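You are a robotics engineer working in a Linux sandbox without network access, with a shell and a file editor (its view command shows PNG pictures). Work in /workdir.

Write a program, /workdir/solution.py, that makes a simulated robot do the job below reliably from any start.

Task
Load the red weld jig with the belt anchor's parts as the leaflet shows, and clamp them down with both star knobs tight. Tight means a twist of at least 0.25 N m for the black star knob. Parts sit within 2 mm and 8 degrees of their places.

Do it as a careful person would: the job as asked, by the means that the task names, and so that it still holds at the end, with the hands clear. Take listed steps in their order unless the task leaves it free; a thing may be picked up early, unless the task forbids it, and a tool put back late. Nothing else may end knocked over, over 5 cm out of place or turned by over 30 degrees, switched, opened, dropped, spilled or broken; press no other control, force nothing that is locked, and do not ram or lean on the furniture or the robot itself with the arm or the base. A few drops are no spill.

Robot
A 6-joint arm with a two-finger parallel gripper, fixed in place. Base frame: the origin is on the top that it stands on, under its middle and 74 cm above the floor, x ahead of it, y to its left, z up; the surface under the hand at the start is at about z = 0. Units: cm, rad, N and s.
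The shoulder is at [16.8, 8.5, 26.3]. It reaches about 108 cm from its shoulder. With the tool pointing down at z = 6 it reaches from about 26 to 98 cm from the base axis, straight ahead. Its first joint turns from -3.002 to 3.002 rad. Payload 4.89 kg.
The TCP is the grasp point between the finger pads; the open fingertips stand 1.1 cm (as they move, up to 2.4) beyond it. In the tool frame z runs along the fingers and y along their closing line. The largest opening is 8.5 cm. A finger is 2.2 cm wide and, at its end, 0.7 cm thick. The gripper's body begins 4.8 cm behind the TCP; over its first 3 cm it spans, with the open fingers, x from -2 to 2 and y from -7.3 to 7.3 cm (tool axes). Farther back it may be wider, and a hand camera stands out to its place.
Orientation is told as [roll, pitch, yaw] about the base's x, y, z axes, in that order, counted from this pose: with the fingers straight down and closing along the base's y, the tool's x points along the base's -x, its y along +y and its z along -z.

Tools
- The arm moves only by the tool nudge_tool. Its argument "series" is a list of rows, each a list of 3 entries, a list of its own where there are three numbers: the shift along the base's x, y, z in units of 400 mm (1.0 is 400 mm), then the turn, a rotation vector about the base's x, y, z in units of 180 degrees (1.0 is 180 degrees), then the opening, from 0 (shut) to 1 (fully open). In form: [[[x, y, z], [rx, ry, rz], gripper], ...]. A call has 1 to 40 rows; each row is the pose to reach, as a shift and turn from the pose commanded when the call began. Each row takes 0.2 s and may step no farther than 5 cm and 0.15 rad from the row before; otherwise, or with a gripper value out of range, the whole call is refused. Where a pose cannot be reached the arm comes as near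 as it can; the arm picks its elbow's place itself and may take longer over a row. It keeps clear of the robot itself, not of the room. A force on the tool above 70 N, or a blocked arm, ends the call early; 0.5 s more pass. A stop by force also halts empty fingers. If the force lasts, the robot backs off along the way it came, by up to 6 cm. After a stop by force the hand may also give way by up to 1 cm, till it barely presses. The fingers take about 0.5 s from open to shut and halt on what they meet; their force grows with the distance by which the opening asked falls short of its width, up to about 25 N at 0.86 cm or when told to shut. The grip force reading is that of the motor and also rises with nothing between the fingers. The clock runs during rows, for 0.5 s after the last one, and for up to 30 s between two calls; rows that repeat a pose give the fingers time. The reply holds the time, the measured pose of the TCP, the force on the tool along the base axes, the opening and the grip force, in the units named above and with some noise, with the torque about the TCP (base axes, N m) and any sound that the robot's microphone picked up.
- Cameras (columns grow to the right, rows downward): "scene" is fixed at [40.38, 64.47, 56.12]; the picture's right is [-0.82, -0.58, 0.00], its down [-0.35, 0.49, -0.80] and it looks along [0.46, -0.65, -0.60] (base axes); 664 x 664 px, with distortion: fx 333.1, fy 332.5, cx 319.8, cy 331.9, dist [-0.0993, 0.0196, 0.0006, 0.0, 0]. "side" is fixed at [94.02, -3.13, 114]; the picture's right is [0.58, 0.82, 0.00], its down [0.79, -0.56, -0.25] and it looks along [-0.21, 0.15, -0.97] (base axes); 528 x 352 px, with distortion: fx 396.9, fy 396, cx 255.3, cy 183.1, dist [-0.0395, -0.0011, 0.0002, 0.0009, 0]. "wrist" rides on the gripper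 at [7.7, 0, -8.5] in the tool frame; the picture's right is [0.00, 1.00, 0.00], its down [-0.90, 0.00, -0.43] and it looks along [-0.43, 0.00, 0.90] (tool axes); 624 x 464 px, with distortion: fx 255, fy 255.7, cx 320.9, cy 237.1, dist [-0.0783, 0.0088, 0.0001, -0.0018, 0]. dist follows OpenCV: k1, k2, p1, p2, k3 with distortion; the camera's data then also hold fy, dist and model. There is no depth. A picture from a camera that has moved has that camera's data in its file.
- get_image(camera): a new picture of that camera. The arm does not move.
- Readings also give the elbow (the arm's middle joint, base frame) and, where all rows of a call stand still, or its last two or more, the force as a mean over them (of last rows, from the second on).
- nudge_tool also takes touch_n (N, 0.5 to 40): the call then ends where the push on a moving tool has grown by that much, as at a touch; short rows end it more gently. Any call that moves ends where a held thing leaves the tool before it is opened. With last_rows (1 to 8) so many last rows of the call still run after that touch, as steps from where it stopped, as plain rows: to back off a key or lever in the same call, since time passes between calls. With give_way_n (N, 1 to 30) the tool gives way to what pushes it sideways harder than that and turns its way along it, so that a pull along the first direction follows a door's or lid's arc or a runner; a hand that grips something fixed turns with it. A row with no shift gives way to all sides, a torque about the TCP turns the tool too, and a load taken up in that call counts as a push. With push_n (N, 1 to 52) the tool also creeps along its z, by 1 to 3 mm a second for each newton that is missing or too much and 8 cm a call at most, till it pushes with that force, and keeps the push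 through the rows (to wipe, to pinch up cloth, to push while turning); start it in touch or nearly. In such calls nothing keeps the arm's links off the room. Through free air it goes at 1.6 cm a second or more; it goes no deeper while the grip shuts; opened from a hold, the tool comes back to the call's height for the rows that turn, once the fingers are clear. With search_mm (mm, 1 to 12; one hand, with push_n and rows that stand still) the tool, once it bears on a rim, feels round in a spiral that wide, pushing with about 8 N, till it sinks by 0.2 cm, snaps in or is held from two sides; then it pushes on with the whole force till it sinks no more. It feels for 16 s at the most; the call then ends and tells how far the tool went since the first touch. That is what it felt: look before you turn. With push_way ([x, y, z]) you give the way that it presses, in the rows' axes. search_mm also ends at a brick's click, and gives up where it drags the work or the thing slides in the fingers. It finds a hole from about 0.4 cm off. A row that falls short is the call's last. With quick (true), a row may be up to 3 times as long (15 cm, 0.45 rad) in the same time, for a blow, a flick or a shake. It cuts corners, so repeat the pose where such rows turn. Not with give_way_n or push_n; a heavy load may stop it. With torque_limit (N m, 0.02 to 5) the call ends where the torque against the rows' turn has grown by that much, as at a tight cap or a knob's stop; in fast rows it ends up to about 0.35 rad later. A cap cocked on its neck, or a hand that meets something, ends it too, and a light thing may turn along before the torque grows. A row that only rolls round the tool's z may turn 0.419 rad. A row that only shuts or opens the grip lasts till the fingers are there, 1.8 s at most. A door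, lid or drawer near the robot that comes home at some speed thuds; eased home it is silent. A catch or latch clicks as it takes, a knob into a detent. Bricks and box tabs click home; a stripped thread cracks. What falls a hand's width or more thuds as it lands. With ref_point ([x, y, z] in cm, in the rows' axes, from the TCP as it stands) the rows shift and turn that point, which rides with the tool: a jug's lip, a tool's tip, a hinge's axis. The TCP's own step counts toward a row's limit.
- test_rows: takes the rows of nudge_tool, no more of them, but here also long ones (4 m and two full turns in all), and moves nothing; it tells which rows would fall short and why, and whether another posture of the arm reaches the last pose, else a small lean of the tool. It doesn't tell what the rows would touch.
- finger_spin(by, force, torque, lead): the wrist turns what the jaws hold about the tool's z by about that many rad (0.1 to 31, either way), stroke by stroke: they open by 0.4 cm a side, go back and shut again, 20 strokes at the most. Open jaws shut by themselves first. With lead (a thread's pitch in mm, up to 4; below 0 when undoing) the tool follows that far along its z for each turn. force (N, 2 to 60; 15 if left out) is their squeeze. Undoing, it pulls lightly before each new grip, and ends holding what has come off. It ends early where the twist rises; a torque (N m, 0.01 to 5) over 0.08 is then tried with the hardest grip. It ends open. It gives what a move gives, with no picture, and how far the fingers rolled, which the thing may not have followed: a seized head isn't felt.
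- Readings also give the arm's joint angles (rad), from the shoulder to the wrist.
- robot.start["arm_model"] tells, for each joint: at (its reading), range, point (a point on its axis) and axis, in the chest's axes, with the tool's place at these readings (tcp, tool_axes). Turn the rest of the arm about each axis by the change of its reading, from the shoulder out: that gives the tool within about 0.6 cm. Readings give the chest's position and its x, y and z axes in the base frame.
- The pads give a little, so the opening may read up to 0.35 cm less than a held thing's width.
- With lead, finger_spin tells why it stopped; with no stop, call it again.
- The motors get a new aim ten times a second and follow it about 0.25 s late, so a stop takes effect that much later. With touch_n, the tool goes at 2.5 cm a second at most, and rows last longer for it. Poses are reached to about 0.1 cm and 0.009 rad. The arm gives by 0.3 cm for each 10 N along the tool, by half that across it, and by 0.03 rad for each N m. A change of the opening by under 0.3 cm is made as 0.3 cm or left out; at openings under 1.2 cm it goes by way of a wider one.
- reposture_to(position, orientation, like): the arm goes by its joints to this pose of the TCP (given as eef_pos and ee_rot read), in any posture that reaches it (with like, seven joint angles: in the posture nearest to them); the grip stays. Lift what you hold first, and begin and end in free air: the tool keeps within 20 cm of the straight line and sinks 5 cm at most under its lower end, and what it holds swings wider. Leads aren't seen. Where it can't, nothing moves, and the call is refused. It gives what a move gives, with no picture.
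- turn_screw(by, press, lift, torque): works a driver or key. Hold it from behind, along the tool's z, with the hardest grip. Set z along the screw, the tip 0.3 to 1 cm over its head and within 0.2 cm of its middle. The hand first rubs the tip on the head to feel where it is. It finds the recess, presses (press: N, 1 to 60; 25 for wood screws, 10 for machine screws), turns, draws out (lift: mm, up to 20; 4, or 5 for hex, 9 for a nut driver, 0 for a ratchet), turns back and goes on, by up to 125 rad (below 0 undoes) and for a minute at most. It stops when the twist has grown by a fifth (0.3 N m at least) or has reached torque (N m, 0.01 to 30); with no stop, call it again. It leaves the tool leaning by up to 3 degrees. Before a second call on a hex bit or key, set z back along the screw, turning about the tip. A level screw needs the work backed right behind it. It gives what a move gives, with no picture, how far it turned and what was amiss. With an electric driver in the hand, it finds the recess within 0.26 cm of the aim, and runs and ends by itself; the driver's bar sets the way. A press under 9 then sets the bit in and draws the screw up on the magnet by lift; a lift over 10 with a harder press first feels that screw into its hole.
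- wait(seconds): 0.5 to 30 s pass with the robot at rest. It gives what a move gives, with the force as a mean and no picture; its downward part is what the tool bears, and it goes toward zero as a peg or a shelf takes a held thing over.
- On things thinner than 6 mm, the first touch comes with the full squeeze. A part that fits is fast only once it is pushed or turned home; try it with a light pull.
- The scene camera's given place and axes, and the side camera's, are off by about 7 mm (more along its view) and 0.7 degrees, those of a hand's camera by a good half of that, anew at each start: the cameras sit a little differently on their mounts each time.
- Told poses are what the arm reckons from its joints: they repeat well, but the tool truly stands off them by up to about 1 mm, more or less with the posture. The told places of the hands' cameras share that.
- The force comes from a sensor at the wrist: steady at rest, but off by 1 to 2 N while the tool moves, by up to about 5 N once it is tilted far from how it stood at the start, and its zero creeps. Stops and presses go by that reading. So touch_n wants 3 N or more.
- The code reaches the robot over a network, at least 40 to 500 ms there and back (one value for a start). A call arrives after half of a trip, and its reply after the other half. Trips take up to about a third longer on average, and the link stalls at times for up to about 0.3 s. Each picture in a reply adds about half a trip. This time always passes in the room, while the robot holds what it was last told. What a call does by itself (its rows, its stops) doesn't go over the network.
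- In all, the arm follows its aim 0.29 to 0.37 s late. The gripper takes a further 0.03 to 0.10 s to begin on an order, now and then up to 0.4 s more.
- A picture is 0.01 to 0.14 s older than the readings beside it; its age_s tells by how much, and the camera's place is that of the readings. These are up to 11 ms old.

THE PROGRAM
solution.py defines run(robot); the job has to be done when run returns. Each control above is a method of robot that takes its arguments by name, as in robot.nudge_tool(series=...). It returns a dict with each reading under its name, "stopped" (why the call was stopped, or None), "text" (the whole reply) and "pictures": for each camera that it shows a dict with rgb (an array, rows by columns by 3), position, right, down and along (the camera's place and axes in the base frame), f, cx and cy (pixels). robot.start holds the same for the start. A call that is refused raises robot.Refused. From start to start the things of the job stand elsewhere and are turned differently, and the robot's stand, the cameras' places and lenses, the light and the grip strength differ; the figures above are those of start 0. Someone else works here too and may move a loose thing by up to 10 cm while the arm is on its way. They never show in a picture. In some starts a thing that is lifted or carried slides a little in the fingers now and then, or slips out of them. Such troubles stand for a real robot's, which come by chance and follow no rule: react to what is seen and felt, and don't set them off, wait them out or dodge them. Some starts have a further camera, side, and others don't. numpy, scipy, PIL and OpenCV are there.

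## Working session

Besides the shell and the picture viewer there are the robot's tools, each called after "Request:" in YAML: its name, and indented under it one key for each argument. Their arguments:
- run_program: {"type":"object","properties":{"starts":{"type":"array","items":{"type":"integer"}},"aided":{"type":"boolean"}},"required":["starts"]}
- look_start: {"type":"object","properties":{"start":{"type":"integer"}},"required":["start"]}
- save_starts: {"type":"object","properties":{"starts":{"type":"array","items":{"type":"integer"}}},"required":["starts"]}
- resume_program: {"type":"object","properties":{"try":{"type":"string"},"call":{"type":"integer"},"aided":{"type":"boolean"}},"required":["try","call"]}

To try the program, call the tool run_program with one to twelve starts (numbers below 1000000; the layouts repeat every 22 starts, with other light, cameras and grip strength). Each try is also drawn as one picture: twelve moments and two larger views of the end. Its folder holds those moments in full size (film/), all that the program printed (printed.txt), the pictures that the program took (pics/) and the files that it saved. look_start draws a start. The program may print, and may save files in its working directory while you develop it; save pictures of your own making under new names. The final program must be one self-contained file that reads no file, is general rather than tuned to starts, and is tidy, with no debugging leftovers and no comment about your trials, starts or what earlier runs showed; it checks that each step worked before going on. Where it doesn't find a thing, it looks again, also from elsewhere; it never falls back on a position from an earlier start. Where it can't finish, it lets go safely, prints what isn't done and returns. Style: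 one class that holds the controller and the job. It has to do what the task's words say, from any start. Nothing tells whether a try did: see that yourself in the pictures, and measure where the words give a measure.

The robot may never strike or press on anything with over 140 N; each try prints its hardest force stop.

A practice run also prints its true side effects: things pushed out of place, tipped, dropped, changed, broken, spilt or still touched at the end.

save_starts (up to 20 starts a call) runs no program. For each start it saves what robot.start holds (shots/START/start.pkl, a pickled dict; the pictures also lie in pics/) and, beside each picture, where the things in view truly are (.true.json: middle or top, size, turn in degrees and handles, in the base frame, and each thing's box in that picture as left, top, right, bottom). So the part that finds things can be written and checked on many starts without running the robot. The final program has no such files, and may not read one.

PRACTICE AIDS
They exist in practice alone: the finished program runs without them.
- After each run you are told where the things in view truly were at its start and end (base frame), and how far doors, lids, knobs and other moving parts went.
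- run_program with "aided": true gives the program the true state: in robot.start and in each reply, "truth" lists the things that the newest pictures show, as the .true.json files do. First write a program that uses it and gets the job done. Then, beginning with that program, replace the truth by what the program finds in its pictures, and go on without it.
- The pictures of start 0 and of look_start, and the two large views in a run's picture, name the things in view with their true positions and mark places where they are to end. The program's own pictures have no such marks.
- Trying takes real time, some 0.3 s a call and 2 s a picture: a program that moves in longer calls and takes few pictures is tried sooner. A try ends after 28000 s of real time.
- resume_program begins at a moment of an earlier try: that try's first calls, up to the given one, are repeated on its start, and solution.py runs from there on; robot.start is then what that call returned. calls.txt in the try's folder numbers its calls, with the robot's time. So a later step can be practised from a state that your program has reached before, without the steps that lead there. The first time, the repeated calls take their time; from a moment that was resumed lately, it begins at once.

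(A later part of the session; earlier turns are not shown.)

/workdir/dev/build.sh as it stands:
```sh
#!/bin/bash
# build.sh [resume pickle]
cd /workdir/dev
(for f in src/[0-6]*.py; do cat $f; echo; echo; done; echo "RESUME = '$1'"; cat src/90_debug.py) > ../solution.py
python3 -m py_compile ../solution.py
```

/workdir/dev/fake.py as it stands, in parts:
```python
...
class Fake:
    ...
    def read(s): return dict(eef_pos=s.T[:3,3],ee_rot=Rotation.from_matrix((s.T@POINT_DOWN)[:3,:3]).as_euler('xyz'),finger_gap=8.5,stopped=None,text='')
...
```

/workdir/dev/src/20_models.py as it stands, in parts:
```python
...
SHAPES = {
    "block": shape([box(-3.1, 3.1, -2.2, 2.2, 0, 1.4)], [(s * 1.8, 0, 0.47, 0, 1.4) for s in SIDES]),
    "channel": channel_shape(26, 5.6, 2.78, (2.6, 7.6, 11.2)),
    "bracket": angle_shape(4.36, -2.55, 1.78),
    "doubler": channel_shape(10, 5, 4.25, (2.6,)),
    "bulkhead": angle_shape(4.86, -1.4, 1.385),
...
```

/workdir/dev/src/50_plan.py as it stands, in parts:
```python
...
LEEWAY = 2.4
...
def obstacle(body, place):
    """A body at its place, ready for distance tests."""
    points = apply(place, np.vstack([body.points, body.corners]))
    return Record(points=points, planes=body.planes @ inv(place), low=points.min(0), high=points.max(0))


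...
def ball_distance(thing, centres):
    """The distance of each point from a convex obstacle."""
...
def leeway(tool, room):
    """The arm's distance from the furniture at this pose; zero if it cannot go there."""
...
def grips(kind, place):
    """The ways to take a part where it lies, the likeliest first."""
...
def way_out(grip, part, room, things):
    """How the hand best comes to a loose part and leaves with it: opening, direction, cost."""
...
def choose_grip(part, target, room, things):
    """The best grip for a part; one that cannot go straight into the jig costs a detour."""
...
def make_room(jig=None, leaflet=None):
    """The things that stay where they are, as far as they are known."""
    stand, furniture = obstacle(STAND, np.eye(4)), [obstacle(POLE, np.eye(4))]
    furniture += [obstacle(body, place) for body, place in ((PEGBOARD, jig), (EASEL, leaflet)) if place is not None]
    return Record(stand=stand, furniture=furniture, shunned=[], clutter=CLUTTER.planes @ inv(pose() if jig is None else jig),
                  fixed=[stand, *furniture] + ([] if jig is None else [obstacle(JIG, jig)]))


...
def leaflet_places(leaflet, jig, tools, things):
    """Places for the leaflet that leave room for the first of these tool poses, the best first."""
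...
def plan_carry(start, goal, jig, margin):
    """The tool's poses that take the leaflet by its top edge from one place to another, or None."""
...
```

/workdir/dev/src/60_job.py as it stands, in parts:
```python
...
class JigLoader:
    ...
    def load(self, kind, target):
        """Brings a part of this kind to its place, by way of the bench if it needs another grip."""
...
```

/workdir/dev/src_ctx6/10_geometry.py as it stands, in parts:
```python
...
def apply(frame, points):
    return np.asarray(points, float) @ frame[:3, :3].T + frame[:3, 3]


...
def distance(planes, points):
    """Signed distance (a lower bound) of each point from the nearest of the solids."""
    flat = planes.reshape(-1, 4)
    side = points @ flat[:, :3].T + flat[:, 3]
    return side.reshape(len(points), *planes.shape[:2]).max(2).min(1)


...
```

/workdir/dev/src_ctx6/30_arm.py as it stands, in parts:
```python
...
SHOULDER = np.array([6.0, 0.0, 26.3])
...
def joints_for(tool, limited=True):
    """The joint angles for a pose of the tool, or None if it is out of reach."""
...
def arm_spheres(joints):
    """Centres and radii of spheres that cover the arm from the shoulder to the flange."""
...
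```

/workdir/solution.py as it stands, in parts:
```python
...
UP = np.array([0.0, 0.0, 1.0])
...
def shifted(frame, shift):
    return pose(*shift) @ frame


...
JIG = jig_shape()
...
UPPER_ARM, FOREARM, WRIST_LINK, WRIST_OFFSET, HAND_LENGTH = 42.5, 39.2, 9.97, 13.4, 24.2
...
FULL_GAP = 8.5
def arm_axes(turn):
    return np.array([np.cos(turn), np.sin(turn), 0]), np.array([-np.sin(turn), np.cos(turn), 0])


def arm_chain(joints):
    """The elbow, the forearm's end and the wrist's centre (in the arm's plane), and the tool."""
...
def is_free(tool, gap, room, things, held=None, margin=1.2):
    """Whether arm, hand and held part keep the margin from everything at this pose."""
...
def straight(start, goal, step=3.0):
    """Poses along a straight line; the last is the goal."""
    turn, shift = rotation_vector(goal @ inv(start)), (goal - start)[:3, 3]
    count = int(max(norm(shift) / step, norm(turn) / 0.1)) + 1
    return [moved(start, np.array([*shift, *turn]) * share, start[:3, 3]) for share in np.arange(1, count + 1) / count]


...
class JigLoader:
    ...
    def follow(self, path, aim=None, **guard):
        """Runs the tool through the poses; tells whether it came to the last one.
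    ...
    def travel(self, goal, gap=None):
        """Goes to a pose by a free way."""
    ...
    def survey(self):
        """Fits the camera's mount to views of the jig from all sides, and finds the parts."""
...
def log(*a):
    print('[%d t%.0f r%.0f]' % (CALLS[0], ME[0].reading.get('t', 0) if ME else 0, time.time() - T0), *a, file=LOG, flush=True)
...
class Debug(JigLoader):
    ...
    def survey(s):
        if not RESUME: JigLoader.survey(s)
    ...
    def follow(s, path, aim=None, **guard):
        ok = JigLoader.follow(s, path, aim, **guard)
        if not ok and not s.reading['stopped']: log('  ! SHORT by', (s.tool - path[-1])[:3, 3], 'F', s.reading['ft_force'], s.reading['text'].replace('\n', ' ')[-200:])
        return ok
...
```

```bash
cd /workdir/dev; cat > t42.py <<'EOF'
import sys, pickle, glob, time
src = ''.join(open(f).read()+'\n' for f in sorted(glob.glob('/workdir/dev/src/[0-6]*.py')))
exec(src)
np.set_printoptions(precision=1, suppress=True, linewidth=200)
st = pickle.load(open('/workdir/runs/027_start32/st01_c62.pkl', 'rb'))
J, L = st['jig'], st['leaflet']
print('base in jig', apply(inv(J), SHOULDER))
room = make_room(J, L); bare = make_room(J)
b = [p for p in st['loose'] if p.kind=='block'][0]
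things=[obstacle(SHAPES[p.kind],p.place) for p in st['loose'] if p is not b]
n=0
for g in grips('block', b.place):
    t = b.place@inv(g.hold)
    lw = leeway(t, bare)
    if lw>LEEWAY and way_out(g,b,bare,[]):
        n+=1
        if n>25: break
        c,r=arm_spheres(joints_for(t)); d=ball_distance(room.furniture[-1],c)-r
        pl=leaflet_places(L,J,[t],things) if n<8 else []
        print('cost %.1f w %.1f skew %.1f lean %.0f lee %.1f'%(g.cost,g.width,g.skew,np.degrees(np.arccos(-t[2,2])),lw), 'easel', d.min().round(1), d.argmin(), apply(inv(J),c[d.argmin()]), 'places', len(pl), [((inv(J)@p)[:2,3], plan_carry(L,p,J,.6) is not None) for p in pl[:3]])
print(n)
EOF
python t42.py
```

```text
base in jig [-50.6  26.1  26.3]
cost 1.3 w 6.2 skew 0.0 lean 24 lee 5.7 easel -5.2 10 [-10.5  34.8  26.5] places 0 []
cost 1.3 w 6.2 skew 0.0 lean 24 lee 5.7 easel -5.2 10 [-10.5  34.8  26.5] places 1 [(array([26.1, 26.3]), False)]
cost 1.4 w 4.4 skew 0.0 lean 31 lee 6.2 easel -3.8 6 [-24.4  32.2  27.4] places 28 [(array([-1.9, 26.3]), False), (array([ 2.1, 26.3]), False), (array([ 2.1, 23.3]), False)]
cost 1.4 w 4.4 skew 0.0 lean 31 lee 6.2 easel -3.8 6 [-24.4  32.2  27.4] places 28 [(array([-1.9, 26.3]), False), (array([ 2.1, 26.3]), False), (array([ 2.1, 23.3]), False)]
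cost 1.6 w 6.2 skew 0.0 lean 31 lee 5.6 easel -1.9 9 [-14.7  35.9  29.5] places 0 []
cost 1.6 w 6.2 skew 0.0 lean 31 lee 5.6 easel -1.9 9 [-14.7  35.9  29.5] places 0 []
cost 1.8 w 6.2 skew 0.0 lean 38 lee 5.2 easel -1.4 13 [-7.5 33.7 30.9] places 0 []
cost 1.8 w 6.2 skew 0.0 lean 38 lee 5.2 easel -1.4 13 [-7.5 33.7 30.9] places 0 []
cost 1.8 w 4.4 skew 0.0 lean 24 lee 6.2 easel -3.7 6 [-24.4  32.4  27.6] places 0 []
cost 1.8 w 4.4 skew 0.0 lean 24 lee 6.2 easel -3.7 6 [-24.4  32.4  27.6] places 0 []
cost 1.8 w 6.2 skew 0.0 lean 24 lee 5.7 easel -2.4 9 [-14.5  35.6  29.1] places 0 []
cost 1.8 w 6.2 skew 0.0 lean 24 lee 5.7 easel -2.4 9 [-14.5  35.6  29.1] places 0 []
cost 1.9 w 4.4 skew 0.0 lean 31 lee 6.3 easel -2.8 6 [-24.4  31.9  28.5] places 0 []
cost 1.9 w 4.4 skew 0.0 lean 31 lee 6.3 easel -2.8 6 [-24.4  31.9  28.5] places 0 []
cost 2.1 w 4.4 skew 0.0 lean 31 lee 6.3 easel -2.0 6 [-24.4  31.7  29.3] places 0 []
cost 2.1 w 4.4 skew 0.0 lean 31 lee 6.3 easel -2.0 6 [-24.4  31.7  29.3] places 0 []
cost 2.1 w 6.2 skew 0.0 lean 31 lee 5.7 easel -3.7 10 [-10.7  35.2  27.9] places 0 []
cost 2.1 w 6.2 skew 0.0 lean 31 lee 5.7 easel -3.7 10 [-10.7  35.2  27.9] places 0 []
cost 2.1 w 6.2 skew 0.0 lean 31 lee 5.6 easel -0.7 8 [-18.7  36.6  30.4] places 0 []
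cost 2.1 w 6.2 skew 0.0 lean 31 lee 5.6 easel -0.7 8 [-18.7  36.6  30.4] places 0 []
cost 2.1 w 4.4 skew 0.0 lean 38 lee 6.3 easel -3.3 6 [-24.3  31.8  27.7] places 0 []
cost 2.1 w 4.4 skew 0.0 lean 38 lee 6.3 easel -3.3 6 [-24.3  31.8  27.7] places 0 []
cost 2.3 w 4.4 skew 0.0 lean 38 lee 6.2 easel -4.1 6 [-24.3  32.1  26.5] places 0 []
cost 2.3 w 4.4 skew 0.0 lean 38 lee 6.2 easel -4.1 6 [-24.3  32.1  26.5] places 0 []
cost 2.3 w 6.2 skew 0.0 lean 38 lee 5.5 easel -2.7 13 [-7.3 33.4 29.4] places 0 []
26
```

View /workdir/runs/027_start32/film.png

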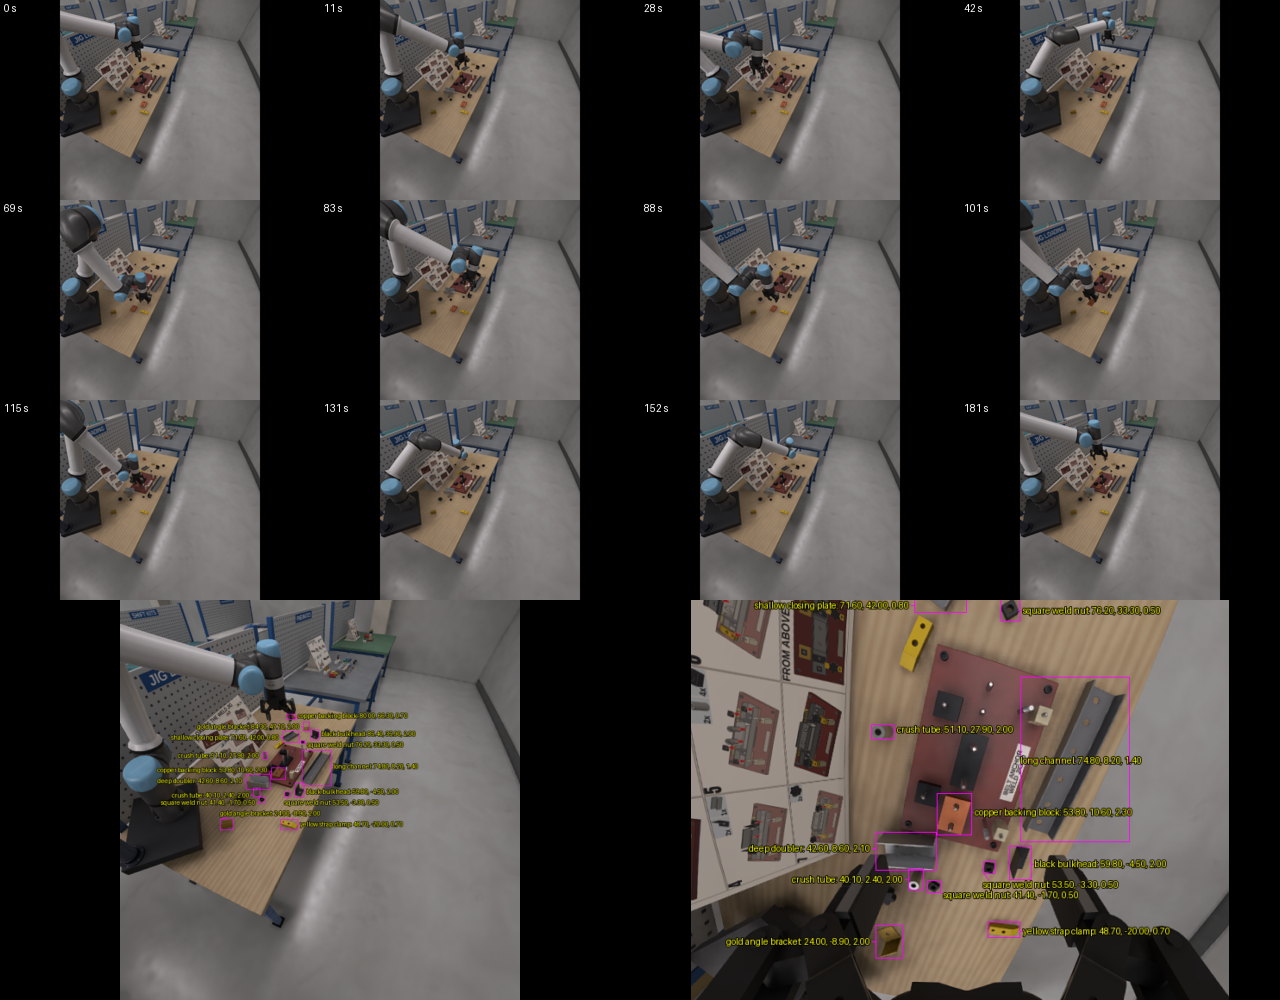

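```bash
cd /workdir; grep -n "LOAD 1" -A22 runs/027_start32/log.txt | cut -c1-330; grep -h "skew -\?0\.[1-9]\|skew -\?1\.0" -A4 runs/0[12]*/log.txt | grep "pick \|picked\|reopen\|SETBACK" | cut -c1-150 | head -70
```

```text
20:[50 t123 r191] LOAD 1 block
21-[50 t123 r192]  pick block [77.84 64.77] lean 31 w 4.4 skew -0.6 gap 8.5 cost 9.0 lee 2.5 park
22-[52 t129 r199]   seen block ('0.85', array([ 0.05, -0.  ]), np.float64(-0.3))
23-[54 t131 r207]   guarded end F [0.9, -1.2, 0.2] gap 8.53
24-[58 t143 r219]  SETBACK Setback('the fingers did not close on the block')
25-[62 t152 r233]   find ['block'] -> [('block', [80.0, 66.3], 0.87)]
26-[62 t152 r234]  SETBACK Setback('no grip on the block has worked')
27-[64 t158 r242]   leaflet in jig [-1.75 19.95  0.  ] [0.  0.  5.6] vs expected [ 0.11 -0.38  0.  ] [ 0.  0. -0.]
28-[64 t158 r257]  TROUBLE Trouble('the leaflet cannot be moved')
29-[66 t176 r272]   leaflet in jig [-1.75 19.94  0.  ] [0.  0.  5.6] vs expected [ 0.   -0.01  0.  ] [0. 0. 0.]
30-[68 t180 r276] END
[321 t750 r944]  pick strap [83.82 24.32] lean 52 w 2.2 skew -0.6 gap 6.0 cost 5.0 park
[328 t782 r975]  picked True gap 2.21 F [0.3, 0.0, -3.3]
[121 t268 r346]  pick bracket [99.46 48.69] lean 38 w 0.2 skew 0.8 gap 4.4 cost 4.8 park
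[128 t289 r364]  picked True gap 0.23 F [-0.1, -0.9, -1.2]
[79 t177 r237]  pick bracket [99.47 48.69] lean 38 w 0.2 skew 0.8 gap 4.4 cost 4.8 park
[86 t197 r259]  picked True gap 0.23 F [-0.4, -0.8, -0.9]
[234 t596 r855]  pick plate [76.22 71.38] lean 24 w 0.2 skew 0.6 gap 3.6 cost 5.0 park
[81 t182 r250]  pick bracket [ 93.22 -34.78] lean 17 w 0.2 skew -0.2 gap 2.5 cost 3.2 park
[88 t196 r266]  picked True gap 0.24 F [1.0, 0.5, -0.7]
[253 t565 r803]  pick nut [ 18.35 -15.08] lean 38 w 1.9 skew -0.2 gap 4.1 cost 3.9 park
[260 t581 r826]  picked True gap 1.9 F [0.2, 2.2, 0.2]
[240 t524 r702]  pick nut [ 67.38 -15.49] lean 0 w 1.9 skew -0.6 gap 4.4 cost 4.0 lee 6.3 park
[248 t543 r715]  SETBACK Setback('the fingers did not close on the nut')
[252 t549 r725]  pick nut [ 67.09 -15.44] lean 0 w 1.9 skew -0.4 gap 4.4 cost 3.9 lee 6.3 park
[259 t568 r741]  picked gap 1.93 F [0.2, 0.3, 0.0]
[79 t165 r231]  pick bracket [18.2  14.15] lean 38 w 0.2 skew -1.0 gap 5.7 cost 5.1 lee 6.3 park
[86 t179 r247]  picked gap 0.24 F [1.3, -0.9, -1.1]
[108 t232 r311]  pick bracket [103.64 -37.92] lean 45 w 0.2 skew -0.4 gap 3.0 cost 4.5 lee 12.6 park
[115 t246 r327]  picked gap 0.23 F [0.3, -0.6, 1.0]
[214 t493 r645]  pick bulkhead [ 93.09 -34.04] lean 9 w 0.2 skew 0.2 gap 2.5 cost 2.9 lee 21.6 park
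[214 t493 r645]  SETBACK Setback('there is no free way')
[214 t493 r645]  pick bulkhead [ 93.09 -34.04] lean 9 w 0.2 skew 0.2 gap 2.5 cost 2.9 lee 21.6 park
[221 t506 r657]  picked gap 0.23 F [-0.5, -1.0, -0.7]
[86 t225 r289]  pick bracket [103.91 -18.3 ] lean 31 w 0.2 skew -0.2 gap 2.5 cost 3.7 lee 5.6 park
[93 t244 r307]  picked gap 0.24 F [0.0, -0.6, -0.1]
[320 t967 r1177]  pick knob [ 77.19 -17.01] lean 0 w 3.7 skew -0.4 gap 5.9 cost 2.7 lee 7.1 park
[328 t984 r1193]  SETBACK Setback('the fingers did not close on the knob')
[332 t991 r1203]  pick knob [ 77.25 -16.82] lean 0 w 3.7 skew -0.4 gap 5.9 cost 2.6 lee 7.1 park
[340 t1011 r1222]  SETBACK Setback('the fingers did not close on the knob')
[344 t1019 r1233]  pick knob [ 77.24 -16.66] lean 0 w 3.7 skew -0.6 gap 5.9 cost 3.2 lee 7.1 park
[352 t1038 r1250]  SETBACK Setback('the fingers did not close on the knob')
[356 t1045 r1260]  pick knob [ 77.29 -16.47] lean 0 w 3.7 skew 0.4 gap 5.9 cost 3.2 lee 7.0 park
[364 t1066 r1278]  SETBACK Setback('the fingers did not close on the knob')
[368 t1074 r1290]  pick knob [ 77.29 -16.28] lean 0 w 3.7 skew -0.2 gap 5.9 cost 3.4 lee 7.0 park
[376 t1093 r1310]  SETBACK Setback('the fingers did not close on the knob')
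[380 t1100 r1320]  pick knob [ 77.33 -16.26] lean 17 w 3.7 skew -0.4 gap 5.9 cost 3.5 lee 6.3 park
[388 t1121 r1339]  SETBACK Setback('the fingers did not close on the knob')
[392 t1128 r1350]  pick knob [ 77.29 -16.13] lean 9 w 3.7 skew 0.6 gap 5.9 cost 3.5 lee 7.3 park
[400 t1148 r1369]  SETBACK Setback('the fingers did not close on the knob')
[404 t1154 r1378]  pick knob [ 77.31 -15.99] lean 0 w 3.7 skew -0.2 gap 5.9 cost 3.3 lee 7.0 park
[412 t1174 r1396]  SETBACK Setback('the fingers did not close on the knob')
[416 t1182 r1407]  pick knob [ 77.27 -15.91] lean 9 w 3.7 skew -0.4 gap 5.9 cost 3.2 lee 6.6 park
[424 t1201 r1425]  SETBACK Setback('the fingers did not close on the knob')
[428 t1208 r1434]  pick knob [ 77.3  -15.81] lean 9 w 3.7 skew 0.6 gap 5.9 cost 3.5 lee 7.3 park
[436 t1228 r1451]  SETBACK Setback('the fingers did not close on the knob')
[440 t1237 r1461]  pick knob [ 77.3  -15.67] lean 9 w 3.7 skew 0.4 gap 5.9 cost 3.8 lee 7.1 park
[448 t1254 r1474]  SETBACK Setback('the fingers did not close on the knob')
[452 t1262 r1484]  pick knob [ 77.33 -15.51] lean 9 w 3.7 skew 0.4 gap 5.9 cost 4.0 lee 6.7 park
[460 t1281 r1502]  SETBACK Setback('the fingers did not close on the knob')
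[464 t1288 r1511]  pick knob [ 77.34 -15.45] lean 9 w 3.7 skew 0.4 gap 5.9 cost 3.9 lee 6.7 park
[466 t1298 r1520]  SETBACK Setback('things round the knob have moved')
[466 t1298 r1522]  pick knob [ 77.29 -15.48] lean 31 w 3.7 skew -0.4 gap 5.9 cost 4.2 lee 5.8 park
[474 t1316 r1539]  SETBACK Setback('the fingers did not close on the knob')
[474 t1316 r1540]  SETBACK Setback('there is no free way')
[94 t206 r285]  pick bracket [85.44 36.94] lean 24 w 0.2 skew -0.4 gap 3.0 cost 4.1 lee 4.3 park
[101 t226 r304]  picked gap 0.23 F [-0.2, 1.2, -1.4]
[110 t237 r333]  pick bulkhead [46.32 -9.6 ] lean 24 w 0.2 skew 0.4 gap 3.0 cost 3.7 lee 4.6 park
[117 t254 r350]  picked gap 0.24 F [0.3, -1.2, -0.4]
[50 t123 r192]  pick block [77.84 64.77] lean 31 w 4.4 skew -0.6 gap 8.5 cost 9.0 lee 2.5 park
[58 t143 r219]  SETBACK Setback('the fingers did not close on the block')
[367 t1082 r1342]  pick knob [ 77.18 -17.01] lean 0 w 3.7 skew -0.4 gap 5.9 cost 2.7 lee 7.2 park
[374 t1100 r1359]  picked gap 4.14 F [0.8, -0.3, -1.0]
```

```bash
cd /workdir/dev; export OMP_NUM_THREADS=1 OPENBLAS_NUM_THREADS=1; (timeout 560 python plan2.py 0 1 2 3 4 5 6 7 8 9 10 > a.txt 2>&1 &) ; timeout 560 python plan2.py 11 12 13 14 15 16 17 18 19 20 21 > b.txt 2>&1; sleep 5; cat a.txt b.txt | cut -c1-700
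```

```text
0 42s block r81 c2.2 lean0 w6.2 PARK0.0; LEAFLET by [-4.  6.] yaw -0.4; <the leaflet stood in the way>; nut r50 c3.3 lean0 w1.9 PARK-0.6; knob r95 c2.6 lean9 w3.7 PARK0.0; LEAFLET by [ 4. -6.] yaw 0.4
1 15s 
2 13s bracket r105 c4.3 lean31 w0.2 PARK-0.6; bulkhead r98 c4.2 lean17 w0.2 PARK-0.8
Stopped, as the nut cannot be gripped. Not loaded: nut, plate, strap, strap, knob, knob
3 9s bracket r97 c4.6 lean31 w0.2 PARK-0.8
Stopped, as the knob cannot be gripped. Not loaded: knob
4 17s bracket r92 c3.9 lean0 w0.2; doubler r104 c5.3 lean31 w0.2 PARK0.6; nut r24 c3.1 lean24 w1.9 PARK0.0; nut r90 c4.5 lean45 w1.9 PARK0.2
Stopped, as the strap cannot be gripped. Not loaded: strap, knob, knob
5 13s bulkhead r88 c4.1 lean17 w0.2 PARK0.8
Stopped, as the knob cannot be gripped. Not loaded: knob
6 12s bracket r91 c3.5 lean17 w0.2 PARK0.4; nut r96 c3.9 lean24 w1.9; knob r27 c2.9 lean17 w3.7 PARK0.0
7 14s knob r97 c2.9 lean17 w3.7 PARK0.0; knob r18 c3.8 lean38 w3.7 PARK0.0
Stopped, as the strap cannot be gripped. Not loaded: strap, knob, knob
8 21s block r98 c3.6 lean17 w6.2; bulkhead r29 c3.6 lean38 w0.2 PARK0.0; nut r68 c3.2 lean0 w1.9 PARK0.2
9 11s bracket r97 c3.7 lean24 w0.2 PARK0.4
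11 11s bracket r105 c6.4 lean31 w4.4 PARK0.0; knob r32 c2.6 lean9 w3.7 PARK0.0
12 14s block r57 c2.2 lean0 w6.2 PARK0.0; plate r100 c7.4 lean24 w0.2 PARK1.0; knob r95 c2.6 lean9 w3.7 PARK0.0
13 10s bracket r94 c5.7 lean38 w0.2 PARK-1.0
14 10s 
15 21s nut r63 c4.0 lean0 w1.9 PARK-0.6; knob r33 c2.6 lean9 w3.7 PARK0.0
16 12s bracket r19 c5.2 lean38 w0.2 PARK-0.8; knob r33 c2.6 lean9 w3.7 PARK0.0
17 12s block r25 c4.4 lean38 w6.2 PARK0.0; bulkhead r94 c2.9 lean9 w0.2 PARK0.2
18 12s knob r73 c2.7 lean0 w3.7 PARK-0.4
19 25s LEAFLET by [4. 9.] yaw -0.4; <the leaflet stood in the way>; knob r101 c3.1 lean24 w3.7 PARK0.0; knob r18 c3.4 lean31 w3.7 PARK0.0; LEAFLET by [-4. -9.] yaw 0.4
Stopped, as the nut cannot be gripped. Not loaded: nut, nut, plate, strap, strap, knob, knob
20 42s bulkhead r41 c4.6 lean31 w0.2 PARK0.8; LEAFLET by [4. 6.] yaw -0.2; <the leaflet stood in the way>; LEAFLET by [-4. -6.] yaw 0.2
Stopped, as the block cannot be gripped. Not loaded: block, channel, bracket, bracket, doubler, bulkhead, bulkhead, tube, tube, nut, nut, nut, nut, plate, strap, strap, knob, knob
21 1s 
```

```bash
cd /workdir/dev; export OMP_NUM_THREADS=1 OPENBLAS_NUM_THREADS=1; cat > t43.py <<'EOF'
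import sys
exec(open('plan2.py').read().split("if __name__")[0])
for a in sys.argv[1:]:
    w=pickle.load(open(f'worlds/{a}.pkl','rb')); J=w['jig']
    room=make_room(J,w['leaflet']); old=make_room(J,w['leaflet']); old.clutter=old.clutter.copy(); old.clutter[...,3]+=100
    for k,p in w['parts']:
        part=Record(kind=k,place=p)
        if not choose_grip(part,None,room,[]):
            g=choose_grip(part,None,old,[])
            if g:
                t=p@inv(g.hold); c,r=arm_spheres(joints_for(t)); d=distance(room.clutter,c[16:37])-r[16:37]; i=d.argmin()+16
                print(a,k,'r%.0f'%norm(p[:2,3]-SHOULDER[:2]),'in jig',(inv(J)@p)[:2,3],'lean %.0f'%np.degrees(np.arccos(-t[2,2])),'clutter %.1f'%d.min(),i,apply(inv(J),c[i]))
            else: print(a,k,'none either way')
EOF
python t43.py 2 3 4 5 7 19 20 21
```

```text
3 nut r105 in jig [ 42.1 -12.1] lean 45 clutter -2.3 33 [16.3 -6.1 11.9]
4 knob r102 in jig [-44.1   0.1] lean 38 clutter 1.3 33 [-19.2  -3.4  15.5]
5 strap r105 in jig [-42.8 -14.8] lean 45 clutter 1.4 33 [-20.6  -1.3  12.3]
19 block none either way
19 knob none either way
19 nut none either way
19 nut r95 in jig [37.9 -8.3] lean 31 clutter 3.1 33 [18.3  5.6 17.3]
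20 nut none either way
20 nut none either way
20 bulkhead none either way
21 block r102 in jig [-39. -16.] lean 38 clutter 1.2 33 [-19.3  -1.9  15.4]
```

```bash
cd /workdir; grep -l "leant\|blocked" runs/*/log.txt runs/*/printed.txt 2>/dev/null; grep -h "LEANT" runs/*/log.txt | cut -c1-520; ls runs/033_start40/film runs/033_start40/pics | head -40; tail -20 runs/033_start40/calls.txt | head -3; sed -n 744,749p runs/033_start40/calls.txt | cut -c1-400
```

```text
runs/025_start20/log.txt
runs/026_start20/log.txt
runs/033_start40/log.txt
runs/008_start0/printed.txt
runs/008_start1/printed.txt
runs/008_start10/printed.txt
runs/008_start3/printed.txt
runs/008_start6/printed.txt
runs/008_start7/printed.txt
runs/008_start9/printed.txt
runs/014_start12/printed.txt
[30 t76 r111]   ! LEANT t: 79.3 eef_pos: [38.98, 44.28, 27.52] ee_rot: [-0.829, 0.822, 0.038] ft_force: [-0.4, 0.4, -3.5] ft_torque: [0.16, -0.03, 0.13] finger_gap: 0.32 finger_force: 36.3 joint angles: [0.778, 0.857, 0.0, 0.885, 0.66, 1.782, 0.489] elbow: [28.39, 23.09, 54.1] joints allow a turn about the tool's z of: [2.443, -3.491] the upper arm leant on something, up to 62 N chest position: [0.02, -0.0, 26.29] chest axes: [[1.0, 0.0, 0.0], [0.0, 1.0, 0.0], [0.0, 0.0, 1.0]] hardest press of base, trunk or arm so
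[50 t115 r133]   ! LEANT t: 116.1 eef_pos: [56.86, 63.12, 23.76] ee_rot: [-0.229, 0.002, 0.799] ft_force: [0.8, -0.7, -0.1] ft_torque: [0.1, 0.11, 0.01] finger_gap: 8.5 finger_force: 0.1 joint angles: [0.794, 0.855, 0.0, 0.89, 1.744, 1.799, -0.003] elbow: [28.02, 23.4, 54.19] joints allow a turn about the tool's z of: [2.967, -2.967] the upper arm leant on something, up to 20 N chest position: [0.03, -0.0, 26.29] chest axes: [[1.0, 0.0, -0.0003], [0.0, 1.0, 0.0001], [0.0003, -0.0001, 1.0]]
[746 t2275 r2025]   ! LEANT t: 2279.0 eef_pos: [81.48, -3.63, 5.36] ee_rot: [0.016, 0.909, -2.299] ft_force: [4.4, -1.0, 2.0] ft_torque: [-0.13, 0.56, 0.43] finger_gap: 4.22 finger_force: 30.1 joint angles: [-0.483, 0.949, 0.0, 1.672, 2.948, 0.705, 1.976] elbow: [36.89, -15.41, 51.01] joints allow a turn about the tool's z of: [1.047, -4.887] the forearm leant on something, up to 80 N chest position: [-0.0, 0.01, 26.29] chest axes: [[1.0, 0.0, 0.0], [0.0, 1.0, 0.0], [0.0, 0.0, 1.0]] hardest press of base, trunk or 
runs/033_start40/film:
00_323s.png
01_383s.png
02_487s.png
03_578s.png
04_704s.png
05_827s.png
06_1051s.png
07_1256s.png
08_1483s.png
09_1734s.png
10_2208s.png
11_2559s.png

runs/033_start40/pics:
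363_wrist.json
363_wrist.png
365_wrist.json
365_wrist.png
367_wrist.json
367_wrist.png
369_wrist.json
369_wrist.png
371_wrist.json
371_wrist.png
374_wrist.json
374_wrist.png
376_wrist.json
376_wrist.png
378_wrist.json
378_wrist.png
380_wrist.json
380_wrist.png
382_wrist.json
382_wrist.png
384_wrist.json
384_wrist.png
386_wrist.json
386_wrist.png
389_wrist.json
775 2361.2 s nudge_tool
776 2362.6 s nudge_tool
777 2365.4 s nudge_tool
744 2269.0 s nudge_tool
745 2273.7 s nudge_tool
746 2275.4 s nudge_tool
747 2279.0 s nudge_tool
748 2280.5 s nudge_tool
749 2282.9 s nudge_tool
```

```bash
cd /workdir/dev; cat > t44.py <<'EOF'
import sys, pickle, glob
exec(''.join(open(f).read()+'\n' for f in sorted(glob.glob('/workdir/dev/src/[0-6]*.py'))))
np.set_printoptions(precision=1, suppress=True, linewidth=200)
for run, j in (('025_start20',[0.778,0.857,0.885,0.66,1.782,0.489]),('026_start20',[0.794,0.855,0.89,1.744,1.799,0])):
    st = pickle.load(open(glob.glob(f'/workdir/runs/{run}/st*.pkl')[0],'rb'))
    room = make_room(st['jig'], st['leaflet']); c,r = arm_spheres(np.array(j))
    for f in room.furniture:
        d = ball_distance(f,c)-r; print(run, d.min().round(2), d.argmin(), apply(inv(st['jig']), c[d.argmin()]))
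EOF
python t44.py; grep -h "leant" ../runs/008_start*/printed.txt ../runs/014_start12/printed.txt | cut -c1-330 | head -12
```

```text
the upper arm leant on something, up to 102 N
the upper arm leant on something, up to 40 N
the upper arm leant on something, up to 87 N
the upper arm leant on something, up to 102 N
the upper arm leant on something, up to 86 N
the upper arm leant on something, up to 70 N
the upper arm leant on something, up to 110 N
t: 607.5 eef_pos: [74.87, 69.23, 3.75] ee_rot: [0.0, -0.424, 0.211] joint angles: [0.698, 1.391, 0.0, 0.489, 2.257, 1.765, 0.45] the upper arm leant on something, up to 52 N hardest press of base, trunk or arm so far: 52 N
t: 609.3 eef_pos: [74.88, 69.22, 3.74] ee_rot: [0.0, -0.424, 0.211] mean force: [0.16, 0.24, 0.03] joint angles: [0.698, 1.391, 0.0, 0.489, 2.258, 1.765, 0.45] the upper arm leant on something, up to 52 N hardest press of base, trunk or arm so far: 52 N
t: 611.0 eef_pos: [74.88, 69.21, 3.74] ee_rot: [0.0, -0.424, 0.211] mean force: [0.16, 0.2, 0.01] joint angles: [0.698, 1.391, 0.0, 0.489, 2.258, 1.765, 0.45] the upper arm leant on something, up to 52 N hardest press of base, trunk or arm so far: 52 N
t: 612.8 eef_pos: [74.88, 69.21, 3.74] ee_rot: [0.0, -0.424, 0.211] mean force: [0.15, 0.18, 0.04] joint angles: [0.698, 1.391, 0.0, 0.489, 2.258, 1.765, 0.45] the upper arm leant on something, up to 52 N hardest press of base, trunk or arm so far: 52 N
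t: 615.1 eef_pos: [72.84, 67.12, 7.14] ee_rot: [-0.004, -0.419, 0.211] mean force: [0.18, 0.29, -0.1] joint angles: [0.695, 1.23, 0.0, 0.73, 2.335, 1.765, 0.447] the upper arm leant on something, up to 52 N hardest press of base, trunk or arm so far: 52 NTraceback (most recent call last):
  File "/workdir/dev/t44.py", line 5, in <module>
    st = pickle.load(open(glob.glob(f'/workdir/runs/{run}/st*.pkl')[0],'rb'))
                          ~~~~~~~~~~~~~~~~~~~~~~~~~~~~~~~~~~~~~~~~~^^^
IndexError: list index out of range
```

View /workdir/runs/033_start40/film/10_2208s.png

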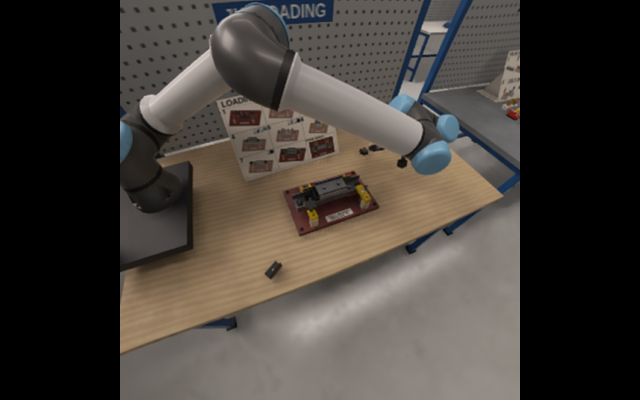

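```bash
cd /workdir/dev; ./build.sh; cat >> ../solution.py <<'EOF'

def probe(s):
    s.survey()
    s.room.clutter = s.room.clutter.copy(); s.room.clutter[..., 3] += 100
    jig = obstacle(JIG, s.jig)
    def tool_for(corner, droop, j4):
        w = corner - SHOULDER
        turn = np.arctan2(w[1], w[0]) - np.arcsin(WRIST_OFFSET / np.hypot(w[0], w[1]))
        j = np.array([turn, 0.9, 1.6, 2.5 - droop, j4, 1.57])
        e, end, wr, t = arm_chain(j)
        return shifted(t, corner - (end + WRIST_OFFSET * arm_axes(turn)[1])), arm_axes(turn)
    pin = apply(s.jig, [0, 0, 9])
    for droop, a, b in ((-0.33, 0, 0), (-0.33, 0, 7), (-0.33, 0, 13.4), (-0.8, 4, 0), (0, -8, 0), (-0.33, 6, 0)):
        out, left = tool_for(pin + 10 * UP, droop, 0.6)[1]
        top = tool_for(pin + a * out + b * left + 13 * UP, droop, 0.6)[0]
        try: s.travel(top)
        except Setback as e: log('skip', droop, a, b, e); continue
        for k in range(1, 44):
            goal = shifted(top, -UP * 0.25 * k - 0 * UP)
            if not is_free(goal, FULL_GAP, s.room, s.things(), None, 0.1) and leeway(goal, s.room) > 0: log('hand in the way'); break
            s.follow([goal] * 2)
            c, r = arm_spheres(joints_for(s.tool, False)); D = cdist(c, jig.points) - r[:, None]; i, m = np.unravel_index(D.argmin(), D.shape)
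            err = (s.tool - goal)[2, 3]
            t = s.reading['text']
            if err > 0.12 or 'leant' in t and k > 1 and err > 0.06 or D.min() < -0.6:
                e, end, wr, _ = arm_chain(joints_for(s.tool, False)); corner = end + WRIST_OFFSET * left
                log('contact', droop, a, b, 'err %.2f' % err, 'model gap %.2f' % D.min(), 'sphere', i, 'pins rel corner (out, left, up)', [np.array([out, left, UP]) @ (apply(s.jig, [x, 0, 9]) - corner) for x in (-2.6, 2.6)], [l for l in t.split('\n') if 'leant' in l])
                break
        s.follow(straight(s.tool, top, 1.5))
Debug.work = probe
EOF
```

```text
(no output)
```

Request:
run_program:
  starts: [40]

```text
start 40: the program ran to its end; ended at 343 s after 212 calls; force stops 0; side effects: none; picture: runs/034_start40/film.png
truly, at the start (base frame, cm): long channel middle [50.3, -32.6, 1.4], turned -9.0 degrees; deep doubler middle [25.8, -20.7, 2.1], turned 20.0 degrees; shallow closing plate middle [95.6, 0.1, 0.8], turned -161.0 degrees; copper backing block middle [31.9, -35.8, 0.7], turned 5.0 degrees; black bulkhead middle [29.6, -28.9, 2.0], turned -85.0 degrees; gold angle bracket middle [28.9, -7.0, 2.0], turned 50.0 degrees; crush tube middle [56.9, -5.1, 2.0], turned -143.0 degrees; square weld nut middle [36.2, -4.6, 0.5], turned -66.0 degrees; square weld nut middle [42.0, 0.8, 0.5], turned 3.0 degrees; yellow strap clamp middle [17.0, -6.7, 0.7], turned -88.0 degrees; copper backing block middle [85.3, -22.5, 0.7], turned 127.0 degrees; black bulkhead middle [80.2, -9.0, 2.0], turned 135.0 degrees; gold angle bracket middle [103.5, -18.2, 2.0], turned 59.0 degrees; crush tube middle [98.6, -29.0, 2.0], turned 70.0 degrees; square weld nut middle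 [100.5, -8.2, 0.5], turned -24.0 degrees; square weld nut middle [66.7, -1.2, 0.5], turned 168.0 degrees
truly, at the end (base frame, cm): long channel middle [50.3, -32.6, 1.4], turned -9.0 degrees; deep doubler middle [25.8, -20.7, 2.1], turned 20.0 degrees; shallow closing plate middle [95.6, 0.1, 0.8], turned -161.0 degrees; copper backing block middle [31.9, -35.8, 0.7], turned 5.0 degrees; black bulkhead middle [29.6, -28.9, 2.0], turned -85.0 degrees; gold angle bracket middle [28.9, -7.0, 2.0], turned 50.0 degrees; crush tube middle [56.9, -5.1, 2.0], turned -143.0 degrees; square weld nut middle [36.2, -4.6, 0.5], turned -66.0 degrees; square weld nut middle [42.0, 0.8, 0.5], turned 3.0 degrees; yellow strap clamp middle [17.0, -6.7, 0.7], turned -88.0 degrees; copper backing block middle [85.3, -22.5, 0.7], turned 127.0 degrees; black bulkhead middle [80.2, -9.0, 2.0], turned 135.0 degrees; gold angle bracket middle [103.5, -18.2, 2.0], turned 59.0 degrees; crush tube middle [98.6, -29.0, 2.0], turned 70.0 degrees; square weld nut middle [100.5, -8.2, 0.5], turned -24.0 degrees; square weld nut middle [66.7, -1.2, 0.5], turned 168.0 degrees
```

```bash
cd /workdir; grep -v "^.*find" runs/034_start40/log.txt | cut -c1-330
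```

```text
[59 t112 r123] hand in the way
[96 t167 r171] hand in the way
[124 t208 r205]   ! LEANT t: 208.9 eef_pos: [85.49, 11.52, 5.76] ee_rot: [0.539, 0.902, -1.416] ft_force: [4.0, -0.4, 2.5] ft_torque: [-0.23, 0.44, 0.47] finger_gap: 8.51 finger_force: 0.0 joint angles: [-0.286, 1.045, 0.0, 1.485, 2.85, 0.595, 1.566] elbow: [41.49, -9.71, 47.6] joints allow a turn about the tool's z of: [1.396, 
[125 t210 r206] contact -0.33 0 13.4 err 0.22 model gap 2.32 sphere 29 pins rel corner (out, left, up) [array([ -5.36, -15.17,  -6.49]), array([ -0.84, -12.6 ,  -6.49])] ['the forearm leant on something, up to 15 N']
[157 t259 r242] contact -0.8 4 0 err 0.37 model gap -0.21 sphere 33 pins rel corner (out, left, up) [array([-6.32, -1.26, -5.63]), array([-1.8 ,  1.32, -5.63])] ['the forearm leant on something, up to 39 N']
[181 t296 r272] contact 0 -8 0 err 0.14 model gap 1.78 sphere 40 pins rel corner (out, left, up) [array([ 5.74, -1.58, -7.93]), array([10.26,  1.  , -7.93])] []
[211 t341 r305] hand in the way
[212 t343 r306] END
```

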